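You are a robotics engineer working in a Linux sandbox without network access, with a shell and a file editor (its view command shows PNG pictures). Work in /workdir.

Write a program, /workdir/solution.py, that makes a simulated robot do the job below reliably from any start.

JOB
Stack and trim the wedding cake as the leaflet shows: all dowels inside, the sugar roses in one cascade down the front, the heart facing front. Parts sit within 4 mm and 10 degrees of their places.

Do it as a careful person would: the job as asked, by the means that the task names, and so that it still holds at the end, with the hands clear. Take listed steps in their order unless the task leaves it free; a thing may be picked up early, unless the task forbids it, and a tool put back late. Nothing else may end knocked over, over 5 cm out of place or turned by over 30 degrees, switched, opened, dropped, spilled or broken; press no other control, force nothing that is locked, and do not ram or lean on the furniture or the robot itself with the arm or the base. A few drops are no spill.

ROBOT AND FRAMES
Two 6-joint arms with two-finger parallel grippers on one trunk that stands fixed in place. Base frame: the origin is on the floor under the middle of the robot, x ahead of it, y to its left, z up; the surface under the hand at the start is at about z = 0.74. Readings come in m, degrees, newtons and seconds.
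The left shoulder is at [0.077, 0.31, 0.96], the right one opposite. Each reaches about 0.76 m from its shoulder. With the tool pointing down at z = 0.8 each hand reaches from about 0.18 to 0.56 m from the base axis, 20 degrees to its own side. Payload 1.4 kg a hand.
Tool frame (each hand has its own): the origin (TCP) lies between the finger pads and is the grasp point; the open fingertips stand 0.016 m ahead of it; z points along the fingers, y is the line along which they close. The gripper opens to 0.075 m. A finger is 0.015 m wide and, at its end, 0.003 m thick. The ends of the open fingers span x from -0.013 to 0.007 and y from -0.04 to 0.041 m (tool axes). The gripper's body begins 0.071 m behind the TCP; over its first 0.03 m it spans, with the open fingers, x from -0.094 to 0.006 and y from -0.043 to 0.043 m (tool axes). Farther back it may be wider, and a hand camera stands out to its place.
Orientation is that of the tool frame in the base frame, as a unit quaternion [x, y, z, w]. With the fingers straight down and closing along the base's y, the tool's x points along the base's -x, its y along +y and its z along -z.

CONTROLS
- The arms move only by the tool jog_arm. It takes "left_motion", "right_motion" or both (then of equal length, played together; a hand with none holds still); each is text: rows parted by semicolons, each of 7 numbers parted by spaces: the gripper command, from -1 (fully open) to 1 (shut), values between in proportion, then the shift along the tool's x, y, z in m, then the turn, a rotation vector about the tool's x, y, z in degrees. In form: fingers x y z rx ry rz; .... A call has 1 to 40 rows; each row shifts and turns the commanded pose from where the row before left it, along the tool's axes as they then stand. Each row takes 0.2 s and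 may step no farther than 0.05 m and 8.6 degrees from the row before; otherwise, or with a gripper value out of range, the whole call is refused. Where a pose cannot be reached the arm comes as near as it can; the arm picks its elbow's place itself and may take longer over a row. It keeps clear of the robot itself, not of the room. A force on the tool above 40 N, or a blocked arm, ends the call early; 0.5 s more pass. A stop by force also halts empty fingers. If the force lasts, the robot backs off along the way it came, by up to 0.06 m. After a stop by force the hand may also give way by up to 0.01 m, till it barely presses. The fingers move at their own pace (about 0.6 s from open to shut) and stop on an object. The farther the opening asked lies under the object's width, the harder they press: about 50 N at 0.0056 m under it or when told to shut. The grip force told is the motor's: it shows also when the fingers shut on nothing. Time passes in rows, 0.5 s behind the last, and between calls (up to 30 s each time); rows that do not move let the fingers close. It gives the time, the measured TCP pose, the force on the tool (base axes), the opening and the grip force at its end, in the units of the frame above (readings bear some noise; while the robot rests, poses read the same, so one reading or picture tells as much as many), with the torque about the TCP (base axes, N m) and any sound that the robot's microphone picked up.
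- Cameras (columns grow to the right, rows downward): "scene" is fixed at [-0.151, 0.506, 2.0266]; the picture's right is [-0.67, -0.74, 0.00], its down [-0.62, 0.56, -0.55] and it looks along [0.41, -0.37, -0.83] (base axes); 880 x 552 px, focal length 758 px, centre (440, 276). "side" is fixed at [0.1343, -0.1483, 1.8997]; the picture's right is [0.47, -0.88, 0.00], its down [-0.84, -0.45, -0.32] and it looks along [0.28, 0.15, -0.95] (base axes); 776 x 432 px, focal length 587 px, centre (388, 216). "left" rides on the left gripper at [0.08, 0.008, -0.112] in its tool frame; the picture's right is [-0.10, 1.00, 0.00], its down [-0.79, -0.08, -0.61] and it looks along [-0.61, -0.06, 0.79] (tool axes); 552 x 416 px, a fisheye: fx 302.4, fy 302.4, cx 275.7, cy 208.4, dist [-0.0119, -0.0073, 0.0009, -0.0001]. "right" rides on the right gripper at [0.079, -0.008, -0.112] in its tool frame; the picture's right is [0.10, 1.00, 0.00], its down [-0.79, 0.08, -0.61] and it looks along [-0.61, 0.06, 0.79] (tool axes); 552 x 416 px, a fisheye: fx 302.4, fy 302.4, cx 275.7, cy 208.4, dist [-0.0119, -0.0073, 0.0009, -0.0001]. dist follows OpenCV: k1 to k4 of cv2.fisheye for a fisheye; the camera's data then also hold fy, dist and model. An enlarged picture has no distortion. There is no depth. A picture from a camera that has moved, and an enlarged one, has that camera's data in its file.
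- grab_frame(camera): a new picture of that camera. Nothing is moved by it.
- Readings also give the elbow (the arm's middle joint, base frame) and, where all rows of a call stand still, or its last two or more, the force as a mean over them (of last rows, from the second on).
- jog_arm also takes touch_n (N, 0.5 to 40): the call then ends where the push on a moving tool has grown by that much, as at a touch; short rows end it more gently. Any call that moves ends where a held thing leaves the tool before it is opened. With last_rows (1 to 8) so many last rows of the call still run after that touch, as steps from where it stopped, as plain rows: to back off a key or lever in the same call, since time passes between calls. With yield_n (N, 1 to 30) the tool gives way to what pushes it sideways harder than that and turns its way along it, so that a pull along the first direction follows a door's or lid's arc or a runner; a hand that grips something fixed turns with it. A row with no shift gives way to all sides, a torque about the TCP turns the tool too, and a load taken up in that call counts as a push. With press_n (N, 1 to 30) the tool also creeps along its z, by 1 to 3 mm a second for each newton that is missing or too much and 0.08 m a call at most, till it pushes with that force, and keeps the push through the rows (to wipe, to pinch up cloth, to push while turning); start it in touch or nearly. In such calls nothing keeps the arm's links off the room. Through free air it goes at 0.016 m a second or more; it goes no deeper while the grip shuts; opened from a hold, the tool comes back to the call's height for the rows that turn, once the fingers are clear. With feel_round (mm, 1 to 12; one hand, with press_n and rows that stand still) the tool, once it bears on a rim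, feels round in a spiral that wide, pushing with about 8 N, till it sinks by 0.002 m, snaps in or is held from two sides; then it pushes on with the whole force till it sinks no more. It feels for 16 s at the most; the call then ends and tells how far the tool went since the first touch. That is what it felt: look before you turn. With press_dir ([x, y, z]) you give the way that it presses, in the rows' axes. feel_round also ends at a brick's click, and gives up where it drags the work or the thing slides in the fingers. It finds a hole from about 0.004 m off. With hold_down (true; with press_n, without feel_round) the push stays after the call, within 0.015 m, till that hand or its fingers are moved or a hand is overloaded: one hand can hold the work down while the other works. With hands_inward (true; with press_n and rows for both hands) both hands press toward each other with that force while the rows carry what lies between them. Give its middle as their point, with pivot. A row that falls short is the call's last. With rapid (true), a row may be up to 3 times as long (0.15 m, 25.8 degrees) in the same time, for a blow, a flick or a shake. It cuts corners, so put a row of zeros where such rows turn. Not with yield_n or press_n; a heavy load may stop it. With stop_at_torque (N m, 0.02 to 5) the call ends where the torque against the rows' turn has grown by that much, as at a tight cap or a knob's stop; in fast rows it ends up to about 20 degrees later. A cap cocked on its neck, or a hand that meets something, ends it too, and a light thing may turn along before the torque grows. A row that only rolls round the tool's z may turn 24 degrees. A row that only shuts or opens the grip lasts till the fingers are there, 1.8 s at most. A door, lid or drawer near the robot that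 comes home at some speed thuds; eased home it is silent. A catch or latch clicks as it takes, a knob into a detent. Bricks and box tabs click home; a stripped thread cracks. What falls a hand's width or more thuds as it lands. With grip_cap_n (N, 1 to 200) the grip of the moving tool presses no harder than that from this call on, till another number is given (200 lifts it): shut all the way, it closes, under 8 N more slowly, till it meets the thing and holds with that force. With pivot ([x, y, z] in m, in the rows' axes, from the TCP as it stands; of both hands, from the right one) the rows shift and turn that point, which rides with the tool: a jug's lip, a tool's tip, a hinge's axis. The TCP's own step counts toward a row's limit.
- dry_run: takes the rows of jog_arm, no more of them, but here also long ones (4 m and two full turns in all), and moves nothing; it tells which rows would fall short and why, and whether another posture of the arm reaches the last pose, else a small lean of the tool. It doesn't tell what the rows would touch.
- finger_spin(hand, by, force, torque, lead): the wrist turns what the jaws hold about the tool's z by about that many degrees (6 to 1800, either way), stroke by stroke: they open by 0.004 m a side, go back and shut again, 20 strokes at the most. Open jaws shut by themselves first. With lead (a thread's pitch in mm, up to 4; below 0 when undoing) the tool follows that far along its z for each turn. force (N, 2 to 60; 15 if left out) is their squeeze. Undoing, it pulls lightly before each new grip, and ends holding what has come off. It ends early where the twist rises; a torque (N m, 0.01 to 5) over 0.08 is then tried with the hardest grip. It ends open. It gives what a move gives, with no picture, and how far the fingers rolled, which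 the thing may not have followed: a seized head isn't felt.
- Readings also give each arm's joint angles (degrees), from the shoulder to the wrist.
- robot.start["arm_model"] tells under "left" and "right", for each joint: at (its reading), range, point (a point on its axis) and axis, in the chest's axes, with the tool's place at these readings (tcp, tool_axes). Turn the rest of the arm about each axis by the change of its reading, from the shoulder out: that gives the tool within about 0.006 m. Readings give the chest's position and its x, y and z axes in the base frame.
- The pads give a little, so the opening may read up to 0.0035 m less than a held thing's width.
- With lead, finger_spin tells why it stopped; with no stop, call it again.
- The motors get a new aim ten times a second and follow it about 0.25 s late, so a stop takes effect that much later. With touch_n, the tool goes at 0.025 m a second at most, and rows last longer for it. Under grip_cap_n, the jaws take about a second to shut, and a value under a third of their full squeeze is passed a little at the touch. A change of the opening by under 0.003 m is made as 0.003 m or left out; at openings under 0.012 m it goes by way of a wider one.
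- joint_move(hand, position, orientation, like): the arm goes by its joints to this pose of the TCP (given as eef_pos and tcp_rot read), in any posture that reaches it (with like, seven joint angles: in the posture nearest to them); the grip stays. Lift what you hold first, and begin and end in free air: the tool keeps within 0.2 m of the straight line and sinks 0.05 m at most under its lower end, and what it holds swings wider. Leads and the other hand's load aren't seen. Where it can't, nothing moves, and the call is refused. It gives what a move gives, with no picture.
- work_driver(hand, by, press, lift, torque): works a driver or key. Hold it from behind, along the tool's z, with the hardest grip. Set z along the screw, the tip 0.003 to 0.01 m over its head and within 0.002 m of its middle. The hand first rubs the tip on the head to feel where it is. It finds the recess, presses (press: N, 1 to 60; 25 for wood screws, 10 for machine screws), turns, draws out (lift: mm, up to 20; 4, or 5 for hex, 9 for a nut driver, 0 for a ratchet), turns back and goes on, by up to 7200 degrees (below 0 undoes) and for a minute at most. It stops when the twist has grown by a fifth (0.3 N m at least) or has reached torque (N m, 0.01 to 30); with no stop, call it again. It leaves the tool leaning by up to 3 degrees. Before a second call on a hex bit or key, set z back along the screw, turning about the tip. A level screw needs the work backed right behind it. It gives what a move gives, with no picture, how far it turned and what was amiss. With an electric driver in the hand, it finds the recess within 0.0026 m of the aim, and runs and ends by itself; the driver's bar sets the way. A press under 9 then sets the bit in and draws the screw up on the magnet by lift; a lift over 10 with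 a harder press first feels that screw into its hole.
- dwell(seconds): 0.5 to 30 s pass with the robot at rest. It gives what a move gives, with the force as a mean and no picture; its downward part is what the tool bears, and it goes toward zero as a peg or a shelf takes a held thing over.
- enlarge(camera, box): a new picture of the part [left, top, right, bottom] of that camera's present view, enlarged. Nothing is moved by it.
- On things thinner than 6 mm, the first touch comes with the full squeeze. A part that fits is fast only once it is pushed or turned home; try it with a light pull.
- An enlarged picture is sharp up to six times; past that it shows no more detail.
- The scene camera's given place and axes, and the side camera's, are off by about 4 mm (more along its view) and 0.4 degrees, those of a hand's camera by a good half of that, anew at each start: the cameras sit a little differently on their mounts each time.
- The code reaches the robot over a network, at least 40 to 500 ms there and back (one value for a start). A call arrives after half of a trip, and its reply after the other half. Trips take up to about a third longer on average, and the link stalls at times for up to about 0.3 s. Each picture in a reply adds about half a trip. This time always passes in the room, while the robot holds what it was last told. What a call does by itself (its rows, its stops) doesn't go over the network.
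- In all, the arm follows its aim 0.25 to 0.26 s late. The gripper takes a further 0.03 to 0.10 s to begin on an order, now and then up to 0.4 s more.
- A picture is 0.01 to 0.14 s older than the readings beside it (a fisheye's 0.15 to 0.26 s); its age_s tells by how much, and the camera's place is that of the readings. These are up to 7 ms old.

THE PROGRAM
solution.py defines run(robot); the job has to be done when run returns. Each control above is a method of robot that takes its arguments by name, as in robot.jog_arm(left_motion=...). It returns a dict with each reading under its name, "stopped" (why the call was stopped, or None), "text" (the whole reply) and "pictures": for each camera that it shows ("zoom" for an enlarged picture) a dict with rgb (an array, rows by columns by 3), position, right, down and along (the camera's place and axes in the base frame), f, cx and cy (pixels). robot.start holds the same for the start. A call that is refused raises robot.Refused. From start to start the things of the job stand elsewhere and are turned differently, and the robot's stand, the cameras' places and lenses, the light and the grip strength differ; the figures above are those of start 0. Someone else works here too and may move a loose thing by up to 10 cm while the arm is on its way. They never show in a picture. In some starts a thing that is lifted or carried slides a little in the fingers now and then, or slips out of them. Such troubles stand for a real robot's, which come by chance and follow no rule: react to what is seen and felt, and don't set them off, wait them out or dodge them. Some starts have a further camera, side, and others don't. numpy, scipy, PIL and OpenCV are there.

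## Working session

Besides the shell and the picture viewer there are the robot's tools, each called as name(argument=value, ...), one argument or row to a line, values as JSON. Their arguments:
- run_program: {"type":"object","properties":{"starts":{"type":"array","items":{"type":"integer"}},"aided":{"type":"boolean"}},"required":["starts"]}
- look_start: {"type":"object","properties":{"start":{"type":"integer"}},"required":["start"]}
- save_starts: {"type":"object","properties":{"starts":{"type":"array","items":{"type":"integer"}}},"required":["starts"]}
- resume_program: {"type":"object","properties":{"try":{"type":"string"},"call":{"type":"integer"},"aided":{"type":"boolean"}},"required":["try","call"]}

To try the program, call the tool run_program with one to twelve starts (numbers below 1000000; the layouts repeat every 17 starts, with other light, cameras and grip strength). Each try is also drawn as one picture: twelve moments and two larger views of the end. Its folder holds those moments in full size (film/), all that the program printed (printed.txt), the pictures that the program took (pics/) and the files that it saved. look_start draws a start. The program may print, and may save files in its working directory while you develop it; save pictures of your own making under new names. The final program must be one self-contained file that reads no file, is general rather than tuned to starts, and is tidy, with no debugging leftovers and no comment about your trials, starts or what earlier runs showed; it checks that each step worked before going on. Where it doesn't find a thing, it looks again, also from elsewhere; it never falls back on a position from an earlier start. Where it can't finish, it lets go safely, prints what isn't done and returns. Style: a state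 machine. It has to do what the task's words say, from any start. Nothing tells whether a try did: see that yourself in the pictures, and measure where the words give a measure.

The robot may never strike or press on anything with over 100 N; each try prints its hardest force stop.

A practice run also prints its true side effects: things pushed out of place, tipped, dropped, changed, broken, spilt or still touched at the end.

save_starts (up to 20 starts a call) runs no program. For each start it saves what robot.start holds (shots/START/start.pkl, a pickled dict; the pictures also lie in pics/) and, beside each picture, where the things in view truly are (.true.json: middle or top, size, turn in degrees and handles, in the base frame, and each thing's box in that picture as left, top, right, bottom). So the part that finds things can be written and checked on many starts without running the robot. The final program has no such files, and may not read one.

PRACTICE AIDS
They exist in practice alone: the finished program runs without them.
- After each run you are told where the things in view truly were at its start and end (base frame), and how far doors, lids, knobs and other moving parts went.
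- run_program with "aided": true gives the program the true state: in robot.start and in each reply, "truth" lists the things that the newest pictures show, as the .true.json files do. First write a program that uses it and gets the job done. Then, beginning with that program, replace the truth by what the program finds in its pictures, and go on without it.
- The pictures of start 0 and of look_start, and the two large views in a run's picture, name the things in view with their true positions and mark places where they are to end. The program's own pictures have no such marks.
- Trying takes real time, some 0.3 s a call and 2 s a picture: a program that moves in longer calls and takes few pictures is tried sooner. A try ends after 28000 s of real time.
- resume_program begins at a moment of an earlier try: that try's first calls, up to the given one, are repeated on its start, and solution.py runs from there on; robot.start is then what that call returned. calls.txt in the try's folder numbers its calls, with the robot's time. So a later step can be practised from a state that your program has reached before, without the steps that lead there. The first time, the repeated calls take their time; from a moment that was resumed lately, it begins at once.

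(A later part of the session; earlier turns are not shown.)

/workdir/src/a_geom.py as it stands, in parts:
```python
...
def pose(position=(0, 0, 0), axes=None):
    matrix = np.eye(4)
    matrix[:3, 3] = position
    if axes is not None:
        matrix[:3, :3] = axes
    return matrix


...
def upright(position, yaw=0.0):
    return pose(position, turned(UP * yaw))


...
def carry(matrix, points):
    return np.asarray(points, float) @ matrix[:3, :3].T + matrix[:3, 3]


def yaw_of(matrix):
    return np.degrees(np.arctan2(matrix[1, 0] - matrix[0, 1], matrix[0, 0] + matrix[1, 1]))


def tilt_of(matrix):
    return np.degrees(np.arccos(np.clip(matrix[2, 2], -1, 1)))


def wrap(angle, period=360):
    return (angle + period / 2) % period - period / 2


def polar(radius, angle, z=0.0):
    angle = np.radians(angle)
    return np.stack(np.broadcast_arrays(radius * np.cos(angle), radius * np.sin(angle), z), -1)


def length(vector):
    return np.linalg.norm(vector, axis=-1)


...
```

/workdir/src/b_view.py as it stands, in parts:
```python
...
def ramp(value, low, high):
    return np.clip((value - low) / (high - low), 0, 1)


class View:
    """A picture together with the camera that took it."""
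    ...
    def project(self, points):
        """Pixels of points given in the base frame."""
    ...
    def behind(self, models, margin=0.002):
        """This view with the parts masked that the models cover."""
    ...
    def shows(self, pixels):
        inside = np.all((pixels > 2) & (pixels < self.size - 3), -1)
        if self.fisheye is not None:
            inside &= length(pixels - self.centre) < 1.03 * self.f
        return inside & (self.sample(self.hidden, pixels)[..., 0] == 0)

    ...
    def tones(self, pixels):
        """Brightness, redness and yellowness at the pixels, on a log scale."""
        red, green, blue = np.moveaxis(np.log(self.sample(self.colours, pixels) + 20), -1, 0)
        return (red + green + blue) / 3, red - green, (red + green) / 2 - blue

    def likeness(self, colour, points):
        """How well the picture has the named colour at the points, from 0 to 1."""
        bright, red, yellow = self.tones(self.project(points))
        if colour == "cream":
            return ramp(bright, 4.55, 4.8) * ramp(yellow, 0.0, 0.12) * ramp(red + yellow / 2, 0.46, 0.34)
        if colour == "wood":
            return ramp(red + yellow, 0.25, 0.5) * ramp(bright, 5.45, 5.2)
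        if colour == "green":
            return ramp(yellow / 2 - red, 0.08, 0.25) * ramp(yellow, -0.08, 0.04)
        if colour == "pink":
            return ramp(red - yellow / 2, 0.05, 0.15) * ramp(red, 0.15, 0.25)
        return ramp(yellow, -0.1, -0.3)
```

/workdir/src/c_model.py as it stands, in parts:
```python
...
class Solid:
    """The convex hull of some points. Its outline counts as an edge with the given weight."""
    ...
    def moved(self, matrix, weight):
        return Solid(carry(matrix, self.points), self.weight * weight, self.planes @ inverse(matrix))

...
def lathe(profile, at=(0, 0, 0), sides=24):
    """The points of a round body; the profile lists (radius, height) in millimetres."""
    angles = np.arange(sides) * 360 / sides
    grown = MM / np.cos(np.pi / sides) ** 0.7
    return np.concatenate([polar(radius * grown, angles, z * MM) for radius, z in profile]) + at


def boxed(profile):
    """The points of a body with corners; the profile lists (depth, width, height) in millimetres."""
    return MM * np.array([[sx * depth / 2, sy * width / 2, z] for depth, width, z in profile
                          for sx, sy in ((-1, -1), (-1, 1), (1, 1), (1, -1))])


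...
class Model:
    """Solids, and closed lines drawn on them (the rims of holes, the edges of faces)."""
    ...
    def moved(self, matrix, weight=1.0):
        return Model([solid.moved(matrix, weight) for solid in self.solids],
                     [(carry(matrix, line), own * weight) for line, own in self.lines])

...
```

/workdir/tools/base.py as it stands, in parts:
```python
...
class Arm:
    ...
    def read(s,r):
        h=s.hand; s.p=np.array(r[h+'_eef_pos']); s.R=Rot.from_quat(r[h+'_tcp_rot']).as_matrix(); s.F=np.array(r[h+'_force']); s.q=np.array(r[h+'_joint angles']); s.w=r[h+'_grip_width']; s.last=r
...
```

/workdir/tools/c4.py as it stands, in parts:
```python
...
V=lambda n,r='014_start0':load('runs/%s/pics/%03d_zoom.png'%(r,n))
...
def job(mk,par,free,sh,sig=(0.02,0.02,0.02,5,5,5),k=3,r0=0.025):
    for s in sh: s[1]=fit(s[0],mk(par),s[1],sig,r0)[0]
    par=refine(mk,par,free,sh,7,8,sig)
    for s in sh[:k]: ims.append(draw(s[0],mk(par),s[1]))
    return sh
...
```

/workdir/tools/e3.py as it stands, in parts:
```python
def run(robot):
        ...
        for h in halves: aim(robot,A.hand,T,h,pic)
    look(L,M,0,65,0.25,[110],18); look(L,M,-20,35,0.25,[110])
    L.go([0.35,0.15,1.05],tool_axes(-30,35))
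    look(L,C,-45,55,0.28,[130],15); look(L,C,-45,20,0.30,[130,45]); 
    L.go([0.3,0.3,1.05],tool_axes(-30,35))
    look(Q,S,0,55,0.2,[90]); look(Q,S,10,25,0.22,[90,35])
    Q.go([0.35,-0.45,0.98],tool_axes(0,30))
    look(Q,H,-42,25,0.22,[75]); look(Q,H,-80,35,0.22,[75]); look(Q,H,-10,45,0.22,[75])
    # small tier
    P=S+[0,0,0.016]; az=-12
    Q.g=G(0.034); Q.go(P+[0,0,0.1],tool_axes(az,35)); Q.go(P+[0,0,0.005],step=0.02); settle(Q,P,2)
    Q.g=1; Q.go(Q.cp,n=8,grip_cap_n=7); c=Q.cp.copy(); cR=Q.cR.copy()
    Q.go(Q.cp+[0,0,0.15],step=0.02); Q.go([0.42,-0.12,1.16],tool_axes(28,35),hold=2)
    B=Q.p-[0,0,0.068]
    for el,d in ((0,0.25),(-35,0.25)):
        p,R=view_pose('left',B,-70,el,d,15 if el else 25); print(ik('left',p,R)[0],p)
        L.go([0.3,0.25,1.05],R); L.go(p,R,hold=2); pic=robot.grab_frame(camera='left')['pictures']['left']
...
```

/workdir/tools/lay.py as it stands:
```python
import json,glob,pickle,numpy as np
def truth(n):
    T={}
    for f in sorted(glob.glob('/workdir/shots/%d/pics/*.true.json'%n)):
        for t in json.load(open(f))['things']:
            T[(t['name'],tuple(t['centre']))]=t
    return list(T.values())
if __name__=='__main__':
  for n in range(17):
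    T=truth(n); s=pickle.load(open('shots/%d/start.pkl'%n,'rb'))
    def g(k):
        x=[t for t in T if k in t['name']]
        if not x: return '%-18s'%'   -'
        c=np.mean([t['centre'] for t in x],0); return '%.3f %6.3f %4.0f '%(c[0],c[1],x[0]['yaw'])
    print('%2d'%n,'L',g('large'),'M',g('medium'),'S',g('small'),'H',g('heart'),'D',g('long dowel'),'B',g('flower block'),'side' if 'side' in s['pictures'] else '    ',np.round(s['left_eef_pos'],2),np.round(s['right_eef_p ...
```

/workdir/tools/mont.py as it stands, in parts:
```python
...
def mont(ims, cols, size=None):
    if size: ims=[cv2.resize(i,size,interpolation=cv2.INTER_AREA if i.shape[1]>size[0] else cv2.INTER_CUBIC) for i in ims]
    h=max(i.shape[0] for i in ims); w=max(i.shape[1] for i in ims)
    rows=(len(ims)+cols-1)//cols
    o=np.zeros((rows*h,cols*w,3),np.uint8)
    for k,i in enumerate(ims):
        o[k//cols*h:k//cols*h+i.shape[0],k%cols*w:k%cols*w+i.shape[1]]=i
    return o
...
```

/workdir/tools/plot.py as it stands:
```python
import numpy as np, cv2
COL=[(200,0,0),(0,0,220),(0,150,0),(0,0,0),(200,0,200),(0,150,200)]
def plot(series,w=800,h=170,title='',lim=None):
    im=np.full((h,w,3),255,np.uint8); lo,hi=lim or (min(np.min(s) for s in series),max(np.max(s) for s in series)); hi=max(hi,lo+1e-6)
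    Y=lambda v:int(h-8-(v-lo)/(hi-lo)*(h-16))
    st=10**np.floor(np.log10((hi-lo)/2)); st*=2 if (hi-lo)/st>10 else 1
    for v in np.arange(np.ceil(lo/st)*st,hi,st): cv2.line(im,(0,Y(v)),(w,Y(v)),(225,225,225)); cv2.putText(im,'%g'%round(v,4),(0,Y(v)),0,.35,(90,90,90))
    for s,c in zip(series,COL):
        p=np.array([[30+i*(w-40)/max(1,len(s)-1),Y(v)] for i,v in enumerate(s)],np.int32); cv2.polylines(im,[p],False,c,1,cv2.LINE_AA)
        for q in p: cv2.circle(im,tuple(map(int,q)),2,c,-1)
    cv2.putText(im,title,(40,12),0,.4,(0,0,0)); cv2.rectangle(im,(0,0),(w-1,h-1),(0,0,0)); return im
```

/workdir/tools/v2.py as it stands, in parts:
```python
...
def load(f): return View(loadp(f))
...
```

View /workdir/my/m1.png

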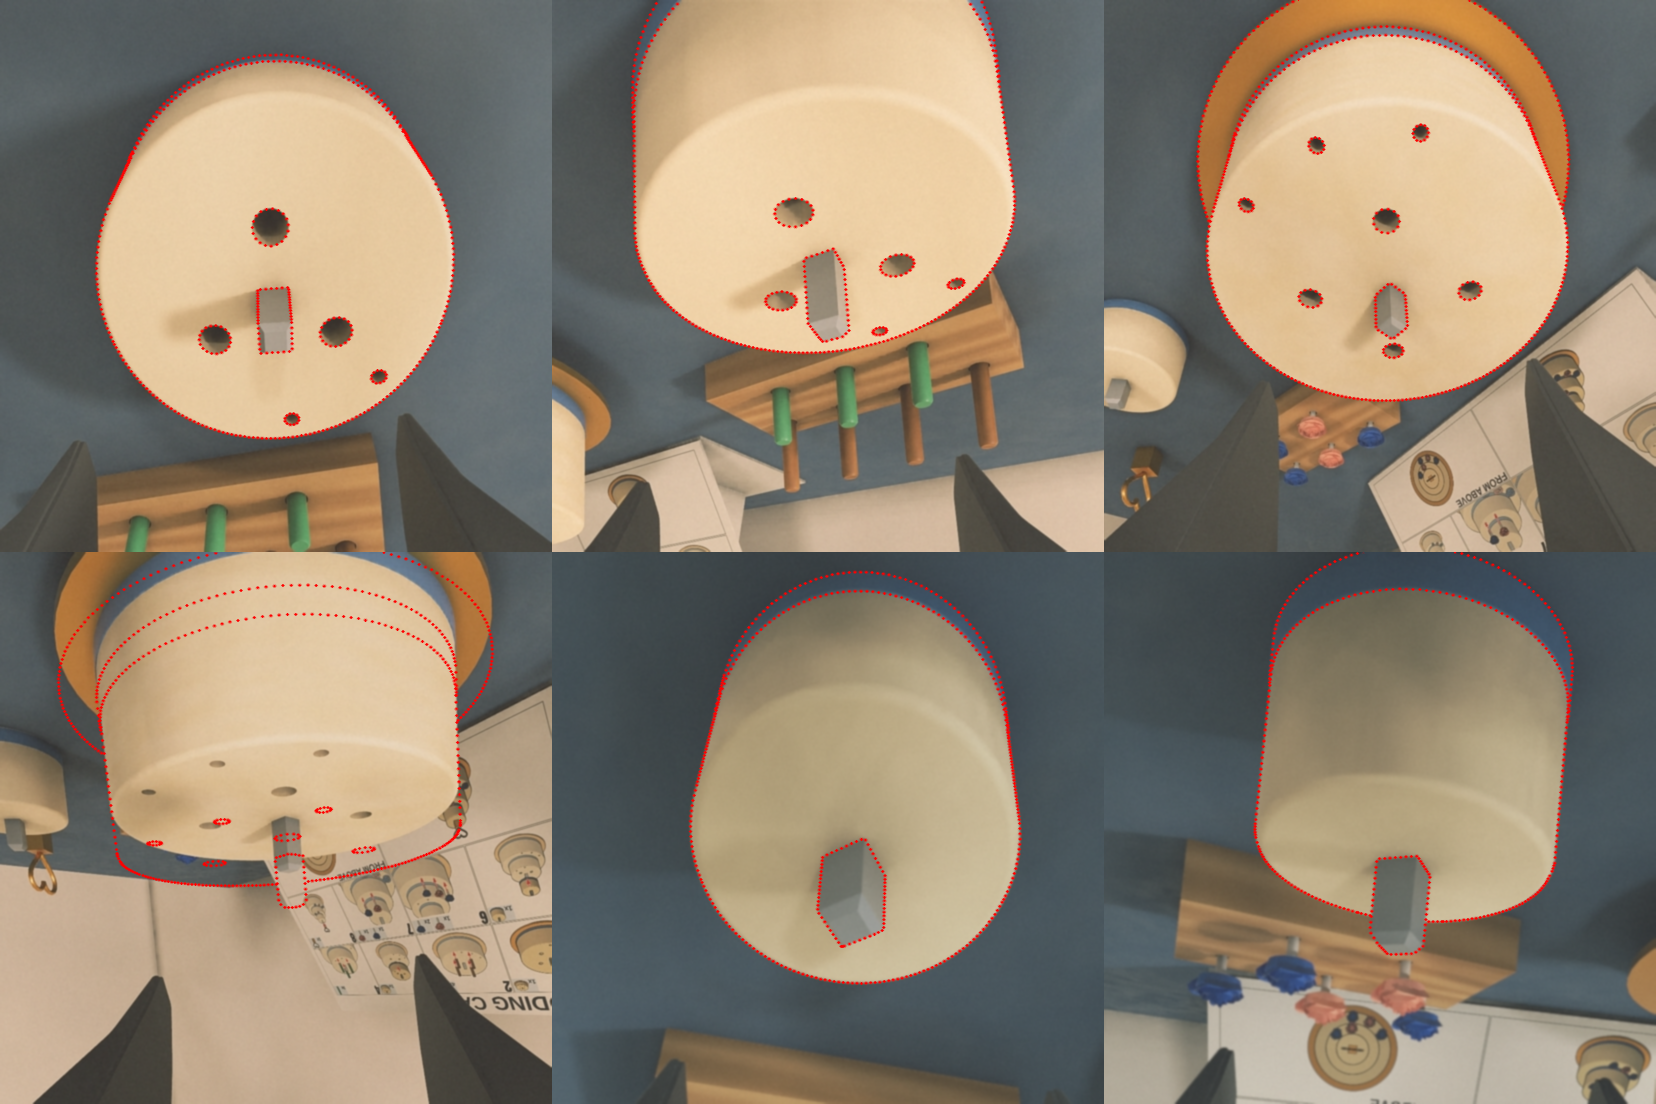

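```bash
cd /workdir; cat > tools/c5.py <<'E'
exec(open('/workdir/tools/c4.py').read().split('def tier')[0])
def dowel(p,L): return lathe([(6-p['c1'],0),(6,p['c2']),(6,L-p['c2']),(6-p['c1'],L)])
v=V(19,'007_start0'); v2=V(21,'007_start0')
CA=np.array([[-0.10,1.0,0],[-0.79,-0.08,-0.61],[-0.61,-0.06,0.79]]); Rt=v.axes.T@CA; pt=v.eye-Rt@[0.08,0.008,-0.112]
sh=job(lambda p:Model([Solid(dowel(p,76))]),dict(c1=1.2,c2=2),dict(c1=.1,c2=.1),[[v,upright(pt-[0,0,0.066])],[v2,upright(pt-[0,0,0.066])]],k=2,r0=.008)
print([(s[1][:3,3]-pt)*1000 for s in sh])
v=V(55,'007_start0'); v2=V(57,'007_start0'); CA=np.array([[0.10,1.0,0],[-0.79,0.08,-0.61],[-0.61,0.06,0.79]]); Rt=v.axes.T@CA; pt=v.eye-Rt@[0.079,-0.008,-0.112]
def rose(p):
    return Model([Solid(lathe([(2.75-p['c1'],0),(2.75,p['c2']),(2.75,p['L']+2)],sides=16)),Solid(lathe([(p['r0'],p['L']),(p['r1'],p['L']+6),(p['r2'],p['L']+12),(8,45)],sides=24),weight=0.3)])
sh=job(rose,dict(c1=1.2,c2=2,L=28,r0=12,r1=14,r2=15),dict(c1=.1,c2=.1,L=.2,r1=.2,r2=.2),[[v,upright(pt-[0,0,0.039])],[v2,upright(pt-[0,0,0.039])]],sig=(.004,.004,.01,3,3,3),k=2,r0=.008)
print([((s[1][:3,3]-pt)*1000,tilt_of(s[1])) for s in sh])
def slab(p):
    b=boxed([(p['d'],p['w'],0),(p['d'],p['w'],-p['h'])]); return Model([Solid(b)],[(b[:4],0.5)])
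def rack(p):
    m=slab(p); q=dict(c1=1.3,c2=1.9)
    for x,y,L in [(p['x1'],y*p['s'],76) for y in (-1.5,-.5,.5,1.5)]+[(-p['x2'],y*p['s'],58) for y in (-1,0,1)]: m=m+Model([Solid(dowel(q,L)+np.array([x,y,-p['dp']])*MM)])
    return m
job(rack,dict(d=90,w=200,h=28,x1=25,x2=25,s=50,dp=20),dict(d=.2,w=.2,h=.2,x1=.2,x2=.2,dp=.2),[[V(n,'007_start0'),upright([0.564,0.173,0.768],8)] for n in (4,12)],k=2)
def block(p):
    m=slab(p); R=rose(dict(c1=1.2,c2=2,L=28,r0=12,r1=14,r2=15))
    for x,y in [(p['x1'],y*60) for y in (-1,0,1)]+[(-p['x2'],y*30) for y in (-1,1)]: m=m+R.moved(pose(np.array([x,y,-16])*MM))
    return m
job(block,dict(d=95,w=170,h=28,x1=27,x2=27),dict(d=.2,w=.2,h=.2,x1=.2,x2=.2),[[V(n,'007_start0'),upright([0.565,-0.346,0.768],-6)] for n in (41,48)],k=2)
cv2.imwrite('my/m1.png',mont(ims,4,(440,440)))
E
python tools/c5.py
```

```text
{'c1': 1.54, 'c2': 2.13} [0.84 0.98]
[array([ -6.964 ,   0.4907, -71.3809]), array([ -7.1854,   0.4919, -70.9609])]
{'c1': 1.04, 'c2': 1.49, 'L': 28.0, 'r1': 13.71, 'r2': 14.67} [0.66 0.78]
[(array([  2.8035,   1.0973, -42.4289]), np.float64(4.0615267704488325)), (array([  1.8744,   1.0474, -41.7866]), np.float64(5.220353307713567))]
{'d': 90.19, 'w': 200.29, 'h': 27.99, 'x1': 25.02, 'x2': 25.07, 'dp': 20.24} [0.94 0.45]
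{'d': 94.84, 'w': 170.12, 'h': 28.06, 'x1': 27.22, 'x2': 26.16} [0.77 0.36]
```

View /workdir/my/m1.png

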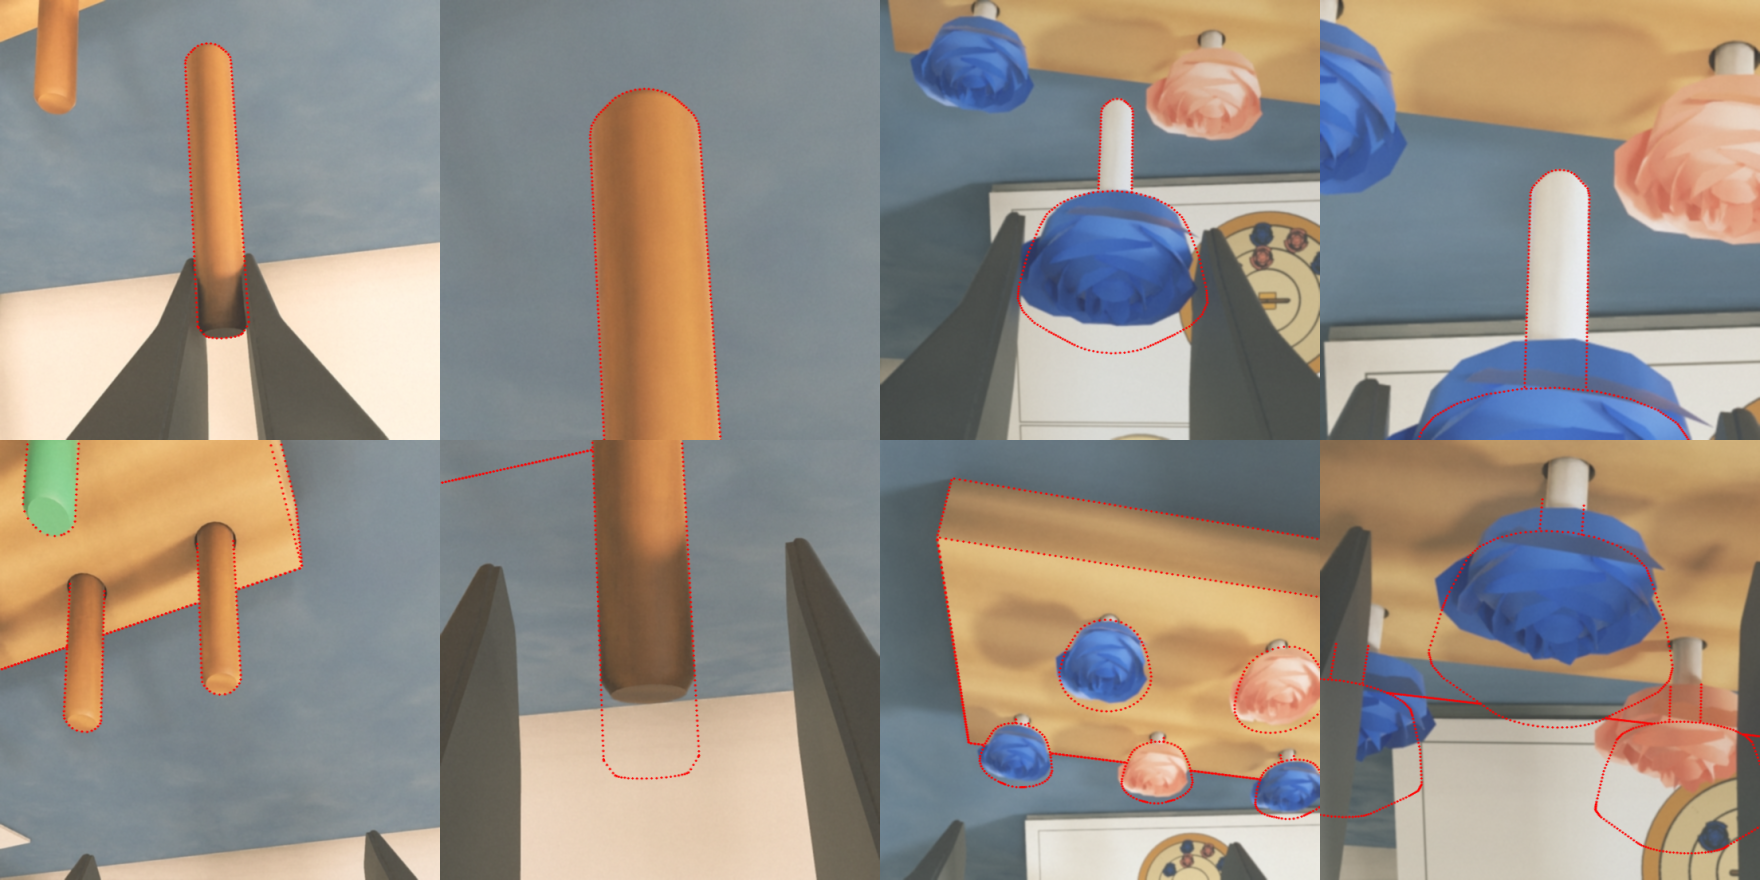

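```bash
cd /workdir; cat > tools/c6.py <<'E'
exec(open('/workdir/tools/c4.py').read().split('def tier')[0])
def rose(p):
    return Model([Solid(lathe([(1.75,0),(2.75,1.5),(2.75,p['L']+2)],sides=16)),Solid(lathe([(p['r0'],p['L']),(p['r1'],p['z1']),(p['r2'],p['z2'])],sides=24),weight=0.5)])
def block(p):
    b=boxed([(95,170,0),(95,170,-28)]); m=Model([Solid(b,2)],[(b[:4],1)]); R=rose(p)
    for x,y in [(p['x1'],y*60) for y in (-1,0,1)]+[(-p['x2'],y*30) for y in (-1,1)]: m=m+R.moved(pose(np.array([x,y,-16])*MM))+Model([],[(lathe([(p['h']/2,0)],np.array([x,y,0])*MM),1)])
    return m
par=dict(x1=27,x2=27,L=28,r0=11,r1=13.7,z1=36,r2=7,z2=41,h=7.5)
v=load('runs/007_start0/pics/040_right.png')
sh=[[V(41,'007_start0'),upright([0.565,-0.346,0.768],-6)],[v,upright([0.565,-0.346,0.768],-6)]]
job(block,par,dict(x1=.2,x2=.2,r0=.2,r1=.2,z1=.3,z2=.3,h=.2),sh,k=1)
RING=[(0,32),(11,42),(23,55),(27.5,66),(21,76),(8,77),(0,67)]
def heart(p):
    pts=[(0,p['z0'])]+[(p['x%d'%i],p['z%d'%i]) for i in range(1,7)]+[(0,p['z7'])]
    b=boxed([(22,22,30),(22,22,0)]); S=[Solid(b)]
    ball=lathe([(p['r']*np.cos(a),p['r']*np.sin(a)) for a in np.radians([-70,-35,0,35,70])],sides=10)
    for s in(-1,1):
        for a,c in zip(pts,pts[1:]): S.append(Solid(np.vstack([ball+np.array([0,s*k[0],k[1]])*MM for k in(a,c)]),0.5))
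    return Model(S,[(b[:4],.5)])
par=dict(r=2.7,z0=32,x1=11,z1=42,x2=23,z2=55,x3=27.5,z3=66,x4=22,z4=75,x5=13,z5=78,x6=4,z6=74,z7=67)
job(heart,par,dict(r=.1,z0=.3,x1=.3,x2=.3,x3=.3,x4=.3,z4=.3,z5=.3,z6=.3,z7=.3),[[V(n),upright([0.452,-0.535,0.74],48)] for n in (34,38,31)],(0.02,0.02,0.02,2,2,4),r0=.012)
cv2.imwrite('my/m1.png',mont(ims,2))
E
python tools/c6.py
```

```text
{'x1': 27.18, 'x2': 26.92, 'r0': 10.98, 'r1': 13.4, 'z1': 37.28, 'z2': 42.12, 'h': 7.68} [0.91 0.93]
{'r': 2.62, 'z0': 31.59, 'x1': 11.13, 'x2': 24.34, 'x3': 27.63, 'x4': 21.76, 'z4': 74.39, 'z5': 77.84, 'z6': 73.91, 'z7': 66.25} [0.77 0.76 0.87]
```

View /workdir/my/m1.png

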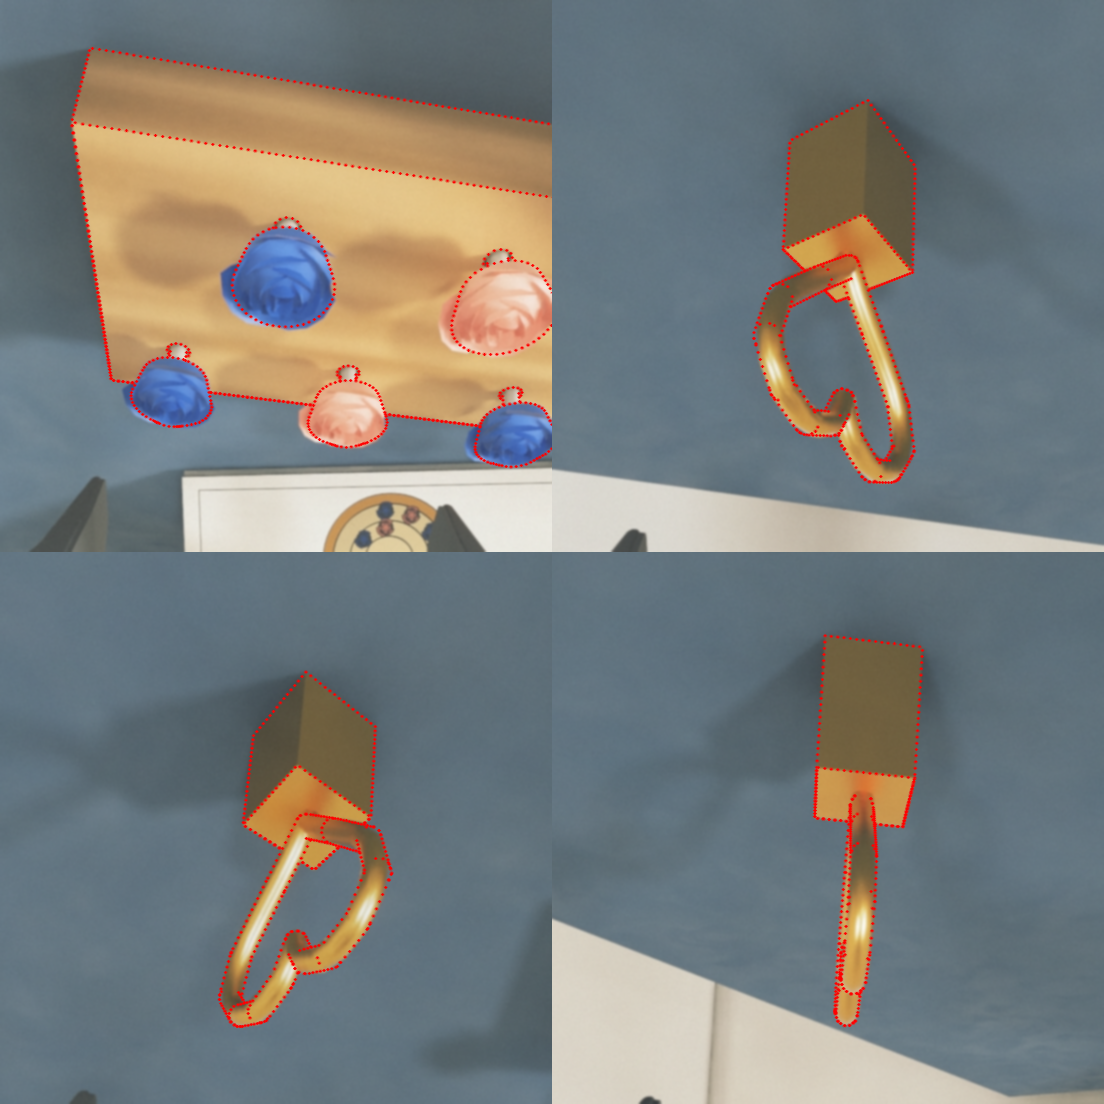

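```bash
cd /workdir; cat > src/d_things.py <<'E'
# ----------------------------------------------------------------------------------------------
# The things of the job (sizes in millimetres)
# ----------------------------------------------------------------------------------------------
TABLE = 0.74


class Thing:
    """A shape and its believed place: an offset from its carrier (a thing or a hand), or from the base frame."""

    def __init__(self, name, model, rise=0.0, colour=None, footprint=None, period=360, holes=()):
        self.name, self.model = name, model
        self.rise = rise * MM          # height of its origin above its foot
        self.colour = colour
        self.footprint = footprint     # lower and upper rim of its main body
        self.period = period           # the turn after which it looks the same
        self.holes = list(holes)
        self.carrier, self.offset, self.parts = None, None, []

    @property
    def pose(self):
        return self.offset if self.carrier is None else self.carrier.pose @ self.offset

    @property
    def place(self):
        return self.pose[:3, 3]

    def put(self, offset, carrier=None):
        if self.carrier is not None:
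            self.carrier.parts.remove(self)
        if carrier is not None:
            carrier.parts.append(self)
        self.carrier, self.offset = carrier, offset
        return self

    def whole(self, weight=1.0):
        """Its model together with everything that it carries, whose edges get the given weight."""
        return sum((part.whole().moved(part.offset, weight) for part in self.parts), self.model)

    def placed(self):
        return self.whole().moved(self.pose)


def rims(holes, diameter, weight):
    return [(lathe([(diameter / 2, 0)], hole), weight) for hole in holes]


def make_tier(name, radius, height, peg, dowel_holes=(), rose_holes=()):
    """The origin is the middle of the top face; at yaw 0 the tier stands as the leaflet shows it."""
    rounded = [(radius - 2.8 + 2.8 * np.cos(a), 2.8 * np.sin(a) - 2.8) for a in np.radians([0, 45, 90])]
    solids = [Solid(lathe([(radius, 10 - height), *rounded], sides=48)),
              Solid(lathe([(radius + 0.3, -height), (radius + 0.3, 10 - height)], sides=48), 0.3),
              Solid(boxed([(12, 12, 0), (12, 12, peg - 3), (8, 8, peg)]))]
    footprint = lathe([(radius, 15 - height)]), lathe([(radius, 0)])
    holes = [*dowel_holes, *rose_holes]
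    tier = Thing(name, Model(solids, rims(dowel_holes, 13, 2) + rims(rose_holes, 6.5, 2)), height, "cream",
                 footprint, 360 if holes else 90, holes)
    tier.peg, tier.dowel_holes, tier.rose_holes = peg * MM, list(dowel_holes), list(rose_holes)
    return tier


def make_large_tier():
    tier = make_tier("large tier", 100, 80, 30, polar(46 * MM, [-45, 45, -135, 135]), polar(88 * MM, [124, 154, 184]))
    tier.model += Model([Solid(lathe([(118, -80), (118, -81)], sides=48), 0.5), Solid(lathe([(90, -81), (90, -110)]), 0)])
    tier.rise = 110 * MM
    return tier


def make_dowel(name, size):
    """The origin is the lower tip."""
    dowel = Thing(name, Model([Solid(lathe([(4.5, 0), (6, 2.1), (6, size - 2.1), (4.5, size)]))]))
    dowel.size = size * MM
    return dowel


def make_rose():
    """The origin is the tip of the stem."""
    rose = Thing("rose", Model([Solid(lathe([(1.75, 0), (2.75, 1.5), (2.75, 30)], sides=16)),
                                Solid(lathe([(11, 28), (13.5, 37), (7, 42)]), 0.3)]))
    rose.size = 46 * MM
    return rose


def make_holder(name, depth, width, diameter, sunk, slots):
    """A wooden block whose origin is the middle of its top face; slots lists (x, y, part)."""
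    body = boxed([(depth, width, -28), (depth, width, 0)])
    holes = [MM * np.array([x, y, 0.0]) for x, y, _ in slots]
    holder = Thing(name, Model([Solid(body)], [(body[4:], 0.5)] + rims(holes, diameter, 0.7)), 28, "wood", (body[:4], body[4:]))
    for hole, (_, _, part) in zip(holes, slots):
        part.put(pose(hole - sunk * MM * UP), holder)
    return holder


def make_heart():
    """The origin is the middle of its foot; at yaw 0 it faces front."""
    foot = boxed([(22, 22, 0), (22, 22, 30)])
    bead = lathe([(2.6 * np.cos(a), 2.6 * np.sin(a)) for a in np.radians([-70, -35, 0, 35, 70])], sides=8)
    bends = MM * np.array([(0, 0, 31.6), (0, 24.3, 55), (0, 27.6, 66), (0, 21.8, 74.4), (0, 13, 77.8), (0, 4, 73.9), (0, 0, 66.3)])
    wire = [Solid(np.vstack([bead + a * [1, side, 1], bead + b * [1, side, 1]]), 0.4)
            for side in (-1, 1) for a, b in zip(bends, bends[1:])]
    return Thing("heart", Model([Solid(foot), *wire], [(foot[4:], 0.5)]), 0, "wood", (foot[:4] + 0.004 * UP, foot[4:] - 0.004 * UP), 180)


class World:
    """Everything that is on the table."""

    def __init__(self):
        self.large = make_large_tier()
        self.medium = make_tier("medium tier", 70, 62, 30, polar(29 * MM, [0, -120, 120]), polar(58 * MM, [186, 230]))
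        self.small = make_tier("small tier", 42.5, 56, 24)
        self.long_dowels = [make_dowel("long dowel", 76) for _ in range(4)]
        self.short_dowels = [make_dowel("short dowel", 58) for _ in range(3)]
        self.roses = [make_rose() for _ in range(5)]
        self.rack = make_holder("dowel rack", 90, 200, 13.6, 20,
                                [(25, y, dowel) for y, dowel in zip((-75, -25, 25, 75), self.long_dowels)]
                                + [(-25, y, dowel) for y, dowel in zip((-50, 0, 50), self.short_dowels)])
        self.block = make_holder("flower block", 95, 170, 7.6, 16,
                                 [(*at, rose) for at, rose in zip(((27, -60), (27, 0), (27, 60), (-27, -30), (-27, 30)), self.roses)])
        self.heart = make_heart()
        self.things = [self.large, self.medium, self.small, self.rack, self.block, self.heart,
                       *self.long_dowels, *self.short_dowels, *self.roses]

    def standing(self, but=None):
        """The things that are known to stand on the table itself."""
        return [thing for thing in self.things if thing.carrier is None and thing.offset is not None and thing is not but]


E
cat > src/f_find.py <<'E'
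# ----------------------------------------------------------------------------------------------
# Finding a standing thing in a picture
# ----------------------------------------------------------------------------------------------
def likely_poses(view, thing, centre, span, count):
    """Poses on the table at which the thing's footprint is filled with its colour and the ground around it is not."""
    cell = 0.004
    steps = np.arange(-span, span, cell)
    ground = np.stack(np.meshgrid(centre[0] + steps, centre[1] + steps, [TABLE + thing.rise], indexing="ij"), -1)[:, :, 0]
    levels = [ground + rim[0, 2] * UP for rim in thing.footprint]
    shown = np.all([view.shows(view.project(level)) for level in levels], 0).astype(np.float32)
    filled = shown * np.min([view.likeness(thing.colour, level) for level in levels], 0).astype(np.float32)
    rim = thing.footprint[0]
    half = int(length(rim[:, :2]).max() / cell) + 6
    yaws = np.arange(0, 180, 10) if thing.holes == [] and thing.period == 360 else np.zeros(1)
    scores = []
    for yaw in yaws:
        inner = np.zeros((2 * half + 1,) * 2, np.uint8)
        corners = carry(upright((0, 0, 0), yaw), rim)[:, 1::-1] / cell + half
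        cv2.fillPoly(inner, [corners.round().astype(np.int32)], 1)
        outer = cv2.dilate(inner, np.ones((9, 9))) - cv2.dilate(inner, np.ones((3, 3)))
        means = []
        for zone in (inner.astype(np.float32), outer.astype(np.float32)):
            total, area = (cv2.filter2D(image, -1, zone, borderType=cv2.BORDER_CONSTANT) for image in (filled, shown))
            means.append(total / np.maximum(area, 0.6 * zone.sum()))
        scores.append(means[0] - means[1])
    best, poses = np.max(scores, 0), []
    while len(poses) < count and best.max() > 0.25:
        at = np.unravel_index(best.argmax(), best.shape)
        poses.append(upright(ground[at], yaws[np.argmax([score[at] for score in scores])]))
        best[length(ground - ground[at]) < 0.04] = 0
    return poses


def trial_turns(view, thing, placed):
    """The turns about its own axis that are worth trying for a thing whose outline fits."""
    if thing.holes:
        turns = np.arange(0, 360, 2.0)
        spots = np.array([carry(placed @ upright((0, 0, 0), turn), thing.holes) for turn in turns])
        bright = view.tones(view.project(spots))[0]
        darkness = (ramp(np.median(bright) - bright, 0.03, 0.35) * view.shows(view.project(spots))).sum(1)
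        return [turns[np.argmax(darkness + 0.5 * (np.roll(darkness, 1) + np.roll(darkness, -1)))]]
    return (0, 180) if thing.period == 360 else range(0, thing.period, 30)


def find(view, thing, centre, span, slack):
    """The best pose for a thing that stands within span of the centre, and how well the picture confirms it.

    slack: how far the camera may be from where it is thought to be (metres, degrees).
    """
    model, found = thing.whole(), (None, 0.0)
    spread = (0.02, 0.02, slack[0], slack[1], slack[1], 10)
    for guess in likely_poses(view, thing, centre, span, 3):
        if thing.colour == "cream":
            guess = fit(view, Model(model.solids), guess, spread, 0.015)[0]
        for turn in trial_turns(view, thing, guess):
            trial = fit(view, model, guess @ upright((0, 0, 0), turn), spread, 0.005 if thing.colour == "cream" else 0.012)
            found = max(found, trial, key=lambda result: result[1])
        if found[1] > 0.75:
            break
    return found


E
cat > tools/s1.py <<'E'
exec(open('/workdir/tools/v2.py').read())
from lay import truth
def true_poses(n):
    T=truth(n); o={}
    for t in T:
        c=np.array(t['centre']); nm=t['name']
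        for k,key in (('large','large'),('medium','medium'),('small','small'),('heart','heart'),('flower block','block')):
            if k in nm: o[key]=(c,t['yaw']+90)
    D=[t for t in T if 'long' in t['name']]
    if len(D)==4: o['rack']=(np.mean([t['centre'] for t in D],0)-polar(0.025,D[0]['yaw']+90),D[0]['yaw']+90)
    return o
if __name__=='__main__':
  W=World(); out={}
  for n in range(17):
    s=pickle.load(open('shots/%d/start.pkl'%n,'rb')); tp=true_poses(n)
    for cam in ('scene','side'):
        v=View(s['pictures'][cam]); line='%2d %-5s'%(n,cam); t0=time.time()
        for key in ('large','medium','small','rack','block','heart'):
            th=getattr(W,key); T,q=find(v,th,(0.5,0),0.66,(0.004,0.5)); out[n,cam,key]=(T,q)
            if T is None: line+=' | %-14s'%'-'
            elif key in tp: line+=' | %.2f %4.0f %4.0f'%(q,length((T[:3,3]-tp[key][0])[:2])*1000,wrap(yaw_of(T)-tp[key][1],th.period))
            else: line+=' | %.2f %.2f %.2f %.0f'%(q,*T[:2,3],yaw_of(T))
        print(line,'%.1fs'%(time.time()-t0))
  pickle.dump(out,open('my/survey.pkl','wb'))
E
python tools/s1.py
```

```text
 0 scene | 0.98 0.46 -0.09 -0 | 0.71   13   -0 | 0.88   11   -3 | 0.90   13   -0 | 0.84   12   -0 | 0.44  641  -47 1.4s
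 0 side  | 0.98 0.45 -0.10 0 | 0.96    3    0 | 0.91    3   -0 | 0.80    3    0 | 0.92    4   -0 | 0.73    5   -5 1.3s
 1 scene | 0.99 0.40 0.10 0 | 0.95    2    0 | 0.74    5  -12 | 0.92    2   -0 | 0.71    4   -0 | 0.47  252  -15 1.4s
 1 side  | 0.98 0.40 0.10 -0 | 0.95    4    0 | 0.90    5  -12 | 0.87    5   -1 | 0.82    6   -1 | 0.47  700   18 1.4s
 2 scene | 0.95    8    0 | 0.87    7    1 | 0.93    6   -1 | 0.66   29  180 | 0.91 0.48 -0.36 -25 | 0.41  736   10 1.4s
 2 side  | 0.11  666   23 | 0.97    3    0 | 0.90    3  -31 | 0.80    2   -1 | 0.90 0.48 -0.36 -25 | 0.44  495   17 1.4s
 3 scene | 0.89 0.40 -0.10 0 | 0.87    3   -0 | 0.89    2   -9 | 0.41  500   -4 | 0.83    3    1 | 0.40  632  -80 1.4s
 3 side  | 0.98 0.40 -0.10 0 | 0.94    5   -0 | 0.90    3   -9 | 0.86    5   -0 | 0.85    3    0 | 0.57    1    7 1.3s
 4 scene | 0.96 0.45 -0.10 0 | 0.11  757  -72 | 0.90    7  -17 | 0.86    4    0 | 0.62    6    0 | 0.44  186  -75 1.4s
 4 side  | 0.97 0.45 -0.11 -0 | 0.89    6    1 | 0.90    8   39 | 0.85    6    0 | 0.85    8    0 | 0.50  410  -74 1.3s
 5 scene | 0.98 0.45 -0.11 -0 | 0.49    6  118 | 0.91    9   -2 | 0.90    7   -1 | 0.73   11   -1 | 0.34  224  -89 1.4s
 5 side  | 0.98 0.46 -0.10 0 | 0.96    6    0 | 0.88    5   -6 | 0.81    5   -1 | 0.93    5   -1 | 0.53   13   88 1.3s
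 6 scene | 0.96 0.40 -0.04 0 | 0.95    8    0 | 0.88   10    4 | 0.58   33 -180 | 0.70   10   -0 | 0.42  651   33 1.4s
 6 side  | 0.98 0.40 -0.05 0 | 0.93    5    0 | 0.90    3    5 | 0.89    5   -0 | 0.90    3   -0 | 0.43   12    1 1.3s
 7 scene | 0.30 0.44 0.10 -107 | 0.38  177 -102 | 0.57    5   10 | 0.43  518 -178 | 0.80 0.54 -0.20 -1 | 0.41  111   66 1.5s
 7 side  | 0.98 0.40 0.05 0 | 0.97    1    0 | 0.90    1   39 | 0.84    1    0 | 0.84 0.54 -0.20 -1 | 0.35   90   11 1.3s
 8 scene | 0.98    5   -0 | 0.96    5    0 | 0.87   14  -26 | 0.84    7   -0 | 0.48 0.56 0.19 -10 | 0.48  800  -67 1.4s
 8 side  | 0.31   61   89 | 0.96    5    0 | 0.89    4    7 | 0.73    6   -0 | 0.69 0.47 -0.36 17 | 0.46  646  -38 1.4s
 9 scene | 0.97 0.45 -0.05 0 | 0.93    5    0 | 0.89    4    5 | 0.78    5    1 | 0.74    4   -0 | 0.45  522   80 1.4s
 9 side  | 0.97 0.45 -0.05 0 | 0.97    5   -0 | 0.87    5  -25 | 0.85    6    0 | 0.94    5   -0 | 0.60   10   -3 1.4s
10 scene | 0.98 0.40 0.05 -0 | 0.15 1014 -139 | 0.90    6   15 | 0.83    3   -0 | 0.45  497 -166 | 0.45  144   42 1.6s
10 side  | 0.98 0.40 0.05 0 | 0.97    6   -1 | 0.89    4   -9 | 0.87    5    0 | 0.93    4    0 | 0.51  140  -51 1.6s
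11 scene | 0.97 0.45 -0.10 0 | 0.95    5   -0 | 0.31 1095   33 | 0.94    7    0 | 0.89    4   -1 | 0.57    4    2 1.6s
11 side  | 0.98 0.45 -0.10 -0 | 0.97    3   -0 | 0.90    1  -27 | 0.91    3   -0 | 0.91    2   -1 | 0.46    9    0 1.6s
12 scene | 0.98 0.45 -0.10 -0 | 0.89    7    0 | 0.89    6    0 | 0.39  590 -167 | 0.72    5    0 | 0.31  250  -39 1.7s
12 side  | 0.97 0.45 -0.10 0 | 0.95    6   -1 | 0.87    5    3 | 0.81    6   -0 | 0.83    6    0 | 0.51    1   -7 1.5s
13 scene | 0.99    2   -0 | 0.97    2   -1 | 0.89    4  -39 | 0.71    2   -0 | 0.59 0.47 0.24 10 | 0.33  401    5 1.7s
13 side  | 0.70    5   90 | 0.48    1  120 | 0.93    5  -13 | 0.42  647  -62 | 0.77 0.41 -0.31 -10 | 0.53 1168  -86 1.6s
14 scene | 0.97 0.46 -0.05 -1 | 0.94   19   -0 | 0.89   10   -6 | 0.46  511 -173 | 0.73   11   -1 | 0.39  122   26 1.6s
14 side  | 0.93 0.45 -0.05 0 | 0.39  374   19 | 0.87    2  -39 | 0.42  545    8 | 0.66    2    1 | 0.43  242  -69 1.6s
15 scene | 0.96    2   -0 | 0.61    2    1 | 0.89    1    4 | 0.64   22   -0 | 0.75 0.47 -0.27 9 | 0.51  665  -58 1.5s
15 side  | 0.96    7    0 | 0.90    7    1 | 0.85    8  -25 | 0.91    7   -0 | 0.73 0.48 -0.27 9 | 0.38  326  -54 1.5s
16 scene | 0.96 0.45 -0.00 1 | 0.90    7    1 | 0.77   10   -6 | 0.40  596   -4 | 0.91    8    0 | 0.41  131   85 1.5s
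16 side  | 0.03 -0.12 -0.59 -58 | 0.64   23 -120 | 0.48  151  -38 | 0.80   27   -1 | 0.51  588 -135 | 0.63   49  -33 1.5s
```

```bash
cd /workdir; python - <<'E'
s=open('src/b_view.py').read()
a=s.index('        if colour == "cream":')
s=s[:a]+'''        if colour == "cream":
            return ramp(bright, 4.55, 4.8) * ramp(yellow, 0.0, 0.12) * ramp(red + yellow / 2, 0.46, 0.34)
        if colour == "wood":
            return ramp(red + yellow, 0.08, 0.35) * ramp(bright, 5.45, 5.2)
        if colour == "gold":
            return ramp(yellow, 0.0, 0.2) * ramp(bright, 5.45, 5.2)
        if colour == "pink":
            return ramp(red + yellow, 0.0, 0.3)
        return ramp(red + yellow, 0.0, -0.15)


'''
open('src/b_view.py','w').write(s)
s=open('src/d_things.py').read()
s=s.replace('0, "wood", (foot','0, "gold", (foot'); open('src/d_things.py','w').write(s)
s=open('src/f_find.py').read()
s=s.replace('''    filled = shown * np.min([view.likeness(thing.colour, level) for level in levels], 0).astype(np.float32)
''','''    filled = shown * np.min([view.likeness(thing.colour, level) for level in levels], 0)
    covered = (filled + shown * (1 - np.max([view.likeness("blue", level) for level in levels], 0))) / 2
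''')
s=s.replace('''        for zone in (inner.astype(np.float32), outer.astype(np.float32)):
            total, area = (cv2.filter2D(image, -1, zone, borderType=cv2.BORDER_CONSTANT) for image in (filled, shown))
''','''        for zone, image in ((inner, filled), (outer, covered)):
            total, area = (cv2.filter2D(layer, -1, zone.astype(float), borderType=cv2.BORDER_CONSTANT) for layer in (image, shown))
''')
s=s.replace("for level in levels], 0).astype(np.float32)\n    filled","for level in levels], 0).astype(float)\n    filled")
open('src/f_find.py','w').write(s)
s=open('tools/s1.py').read()
s=s.replace("out[n,cam,key]=(T,q)","out[n,cam,key]=(T,q)\n            if q>0.65: v=v.behind([th.whole().moved(T)])")
open('tools/s1.py','w').write(s)
E
python tools/s1.py
```

```text
 0 scene | 0.98 0.46 -0.09 -0 | 0.27  436 -155 | 0.88   11   -3 | 0.90   13   -0 | 0.86   12   -0 | 0.73   11  -12 1.5s
 0 side  | 0.98 0.45 -0.10 0 | 0.96    3    0 | 0.91    3   -0 | 0.80    3    0 | 0.92    4   -0 | 0.73    5   -5 1.4s
 1 scene | 0.99 0.40 0.10 0 | 0.95    2    0 | 0.91    5  -12 | 0.92    2   -0 | 0.70    4   -0 | 0.77    8   -4 1.4s
 1 side  | 0.98 0.40 0.10 -0 | 0.95    4    0 | 0.90    5  -12 | 0.88    5   -1 | 0.82    6   -1 | 0.50   10   21 1.4s
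 2 scene | 0.95    8    0 | 0.94    7    1 | 0.93    6   -1 | 0.92    7   -0 | 0.92 0.48 -0.36 -25 | 0.82    6    1 1.4s
 2 side  | 0.11  666   23 | 0.97    3    0 | 0.90    3  -31 | 0.80    2   -1 | 0.90 0.48 -0.36 -26 | 0.60  477   13 1.4s
 3 scene | 0.89 0.40 -0.10 0 | 0.87    3   -0 | 0.89    2   -9 | 0.89    2   -0 | 0.83    3    1 | 0.44    5    8 1.4s
 3 side  | 0.98 0.40 -0.10 0 | 0.94    5   -0 | 0.90    3   -9 | 0.86    5   -0 | 0.85    3    0 | 0.56    2    6 1.6s
 4 scene | 0.96 0.45 -0.10 0 | 0.15  653 -116 | 0.90    7  -17 | 0.86    4    0 | 0.82    6    0 | 0.86    7   -3 1.5s
 4 side  | 0.97 0.45 -0.11 -0 | 0.89    6    1 | 0.90    8   39 | 0.85    6    0 | 0.85    8    0 | 0.61  394   15 1.7s
 5 scene | 0.98 0.45 -0.11 -0 | 0.49    6  118 | 0.91    9   -2 | 0.90    7   -1 | 0.79   11   -1 | 0.87   11   -1 1.6s
 5 side  | 0.98 0.46 -0.10 0 | 0.96    6    0 | 0.88    5   -6 | 0.81    5   -1 | 0.93    5   -1 | 0.52   11    1 1.5s
 6 scene | 0.96 0.40 -0.04 0 | 0.95    8    0 | 0.88   10    4 | 0.83    8    0 | 0.70   10   -0 | 0.47  489   31 1.6s
 6 side  | 0.98 0.40 -0.05 0 | 0.93    5    0 | 0.90    3    5 | 0.89    5   -0 | 0.89    3   -0 | 0.47    5    1 1.5s
 7 scene | 0.28 0.44 0.17 -170 | 0.39  177 -102 | 0.45  539   12 | 0.46  488    2 | 0.80 0.54 -0.20 -1 | 0.61  605   70 1.6s
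 7 side  | 0.98 0.40 0.05 0 | 0.97    1    0 | 0.90    1   39 | 0.84    1    0 | 0.84 0.54 -0.20 -1 | 0.75    1    2 1.4s
 8 scene | 0.98    5   -0 | 0.96    5    0 | 0.87   15  -26 | 0.84    7   -0 | 0.71 0.47 -0.38 17 | 0.81   23   -1 1.4s
 8 side  | 0.22  269   78 | 0.96    5    0 | 0.89    4    7 | 0.73    6   -0 | 0.69 0.47 -0.36 17 | 0.83    3   -1 1.5s
 9 scene | 0.97 0.45 -0.05 0 | 0.93    5    0 | 0.89    4    5 | 0.85    5    0 | 0.75    4   -0 | 0.48  499   56 1.6s
 9 side  | 0.97 0.45 -0.05 0 | 0.97    5   -0 | 0.87    5  -25 | 0.85    6    0 | 0.94    5   -0 | 0.56    6   -6 1.5s
10 scene | 0.98 0.40 0.05 -0 | 0.37  481  155 | 0.90    6   15 | 0.83    3   -0 | 0.80    5   -0 | 0.82    5    1 1.6s
10 side  | 0.98 0.40 0.05 0 | 0.97    6   -1 | 0.89    4   -9 | 0.87    5    0 | 0.93    4    0 | 0.49    8    3 1.6s
11 scene | 0.97 0.45 -0.10 0 | 0.95    5   -0 | 0.27  435   32 | 0.95    6    0 | 0.89    4   -1 | 0.68    4    0 1.7s
11 side  | 0.98 0.45 -0.10 -0 | 0.97    3   -0 | 0.90    1  -27 | 0.91    3   -0 | 0.91    2   -1 | 0.56    3    5 1.6s
12 scene | 0.98 0.45 -0.10 -0 | 0.96    7   -0 | 0.89    6    0 | 0.87    7   -0 | 0.72    5    0 | 0.39  353  -41 1.7s
12 side  | 0.97 0.45 -0.10 0 | 0.95    6   -1 | 0.87    5    3 | 0.80    6   -0 | 0.83    6    0 | 0.65    6   -3 1.7s
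13 scene | 0.99    2   -0 | 0.97    2   -1 | 0.89    4  -39 | 0.71    2   -0 | 0.84 0.41 -0.30 -10 | 0.83    3   -1 1.6s
13 side  | 0.70    5   90 | 0.35  976  -30 | 0.94    5   -9 | 0.46  544  -21 | 0.77 0.41 -0.31 -10 | 0.77    2   -1 1.7s
14 scene | 0.97 0.46 -0.05 -1 | 0.94   19   -0 | 0.89   10   -6 | 0.87   18   -1 | 0.73   11   -1 | 0.57   17   -1 1.6s
14 side  | 0.93 0.45 -0.05 0 | 0.46    8   -3 | 0.87    2  -39 | 0.40  540    8 | 0.74    3    0 | 0.90    2    1 1.4s
15 scene | 0.96    2   -0 | 0.61    2    1 | 0.89    1    4 | 0.91    4   -0 | 0.75 0.47 -0.27 9 | 0.67    2   -0 1.5s
15 side  | 0.96    7    0 | 0.90    7    1 | 0.85    8  -25 | 0.91    7   -0 | 0.73 0.48 -0.27 9 | 0.67    9    1 1.5s
16 scene | 0.97 0.45 -0.00 1 | 0.91    7    1 | 0.77   10   -6 | 0.81    6    0 | 0.91    8    0 | 0.81    9    1 1.4s
16 side  | 0.20 1.10 -0.62 63 | 0.62   22 -122 | 0.45  839  -38 | 0.80   26   -1 | -              | 0.62  933  -36 1.4s
```

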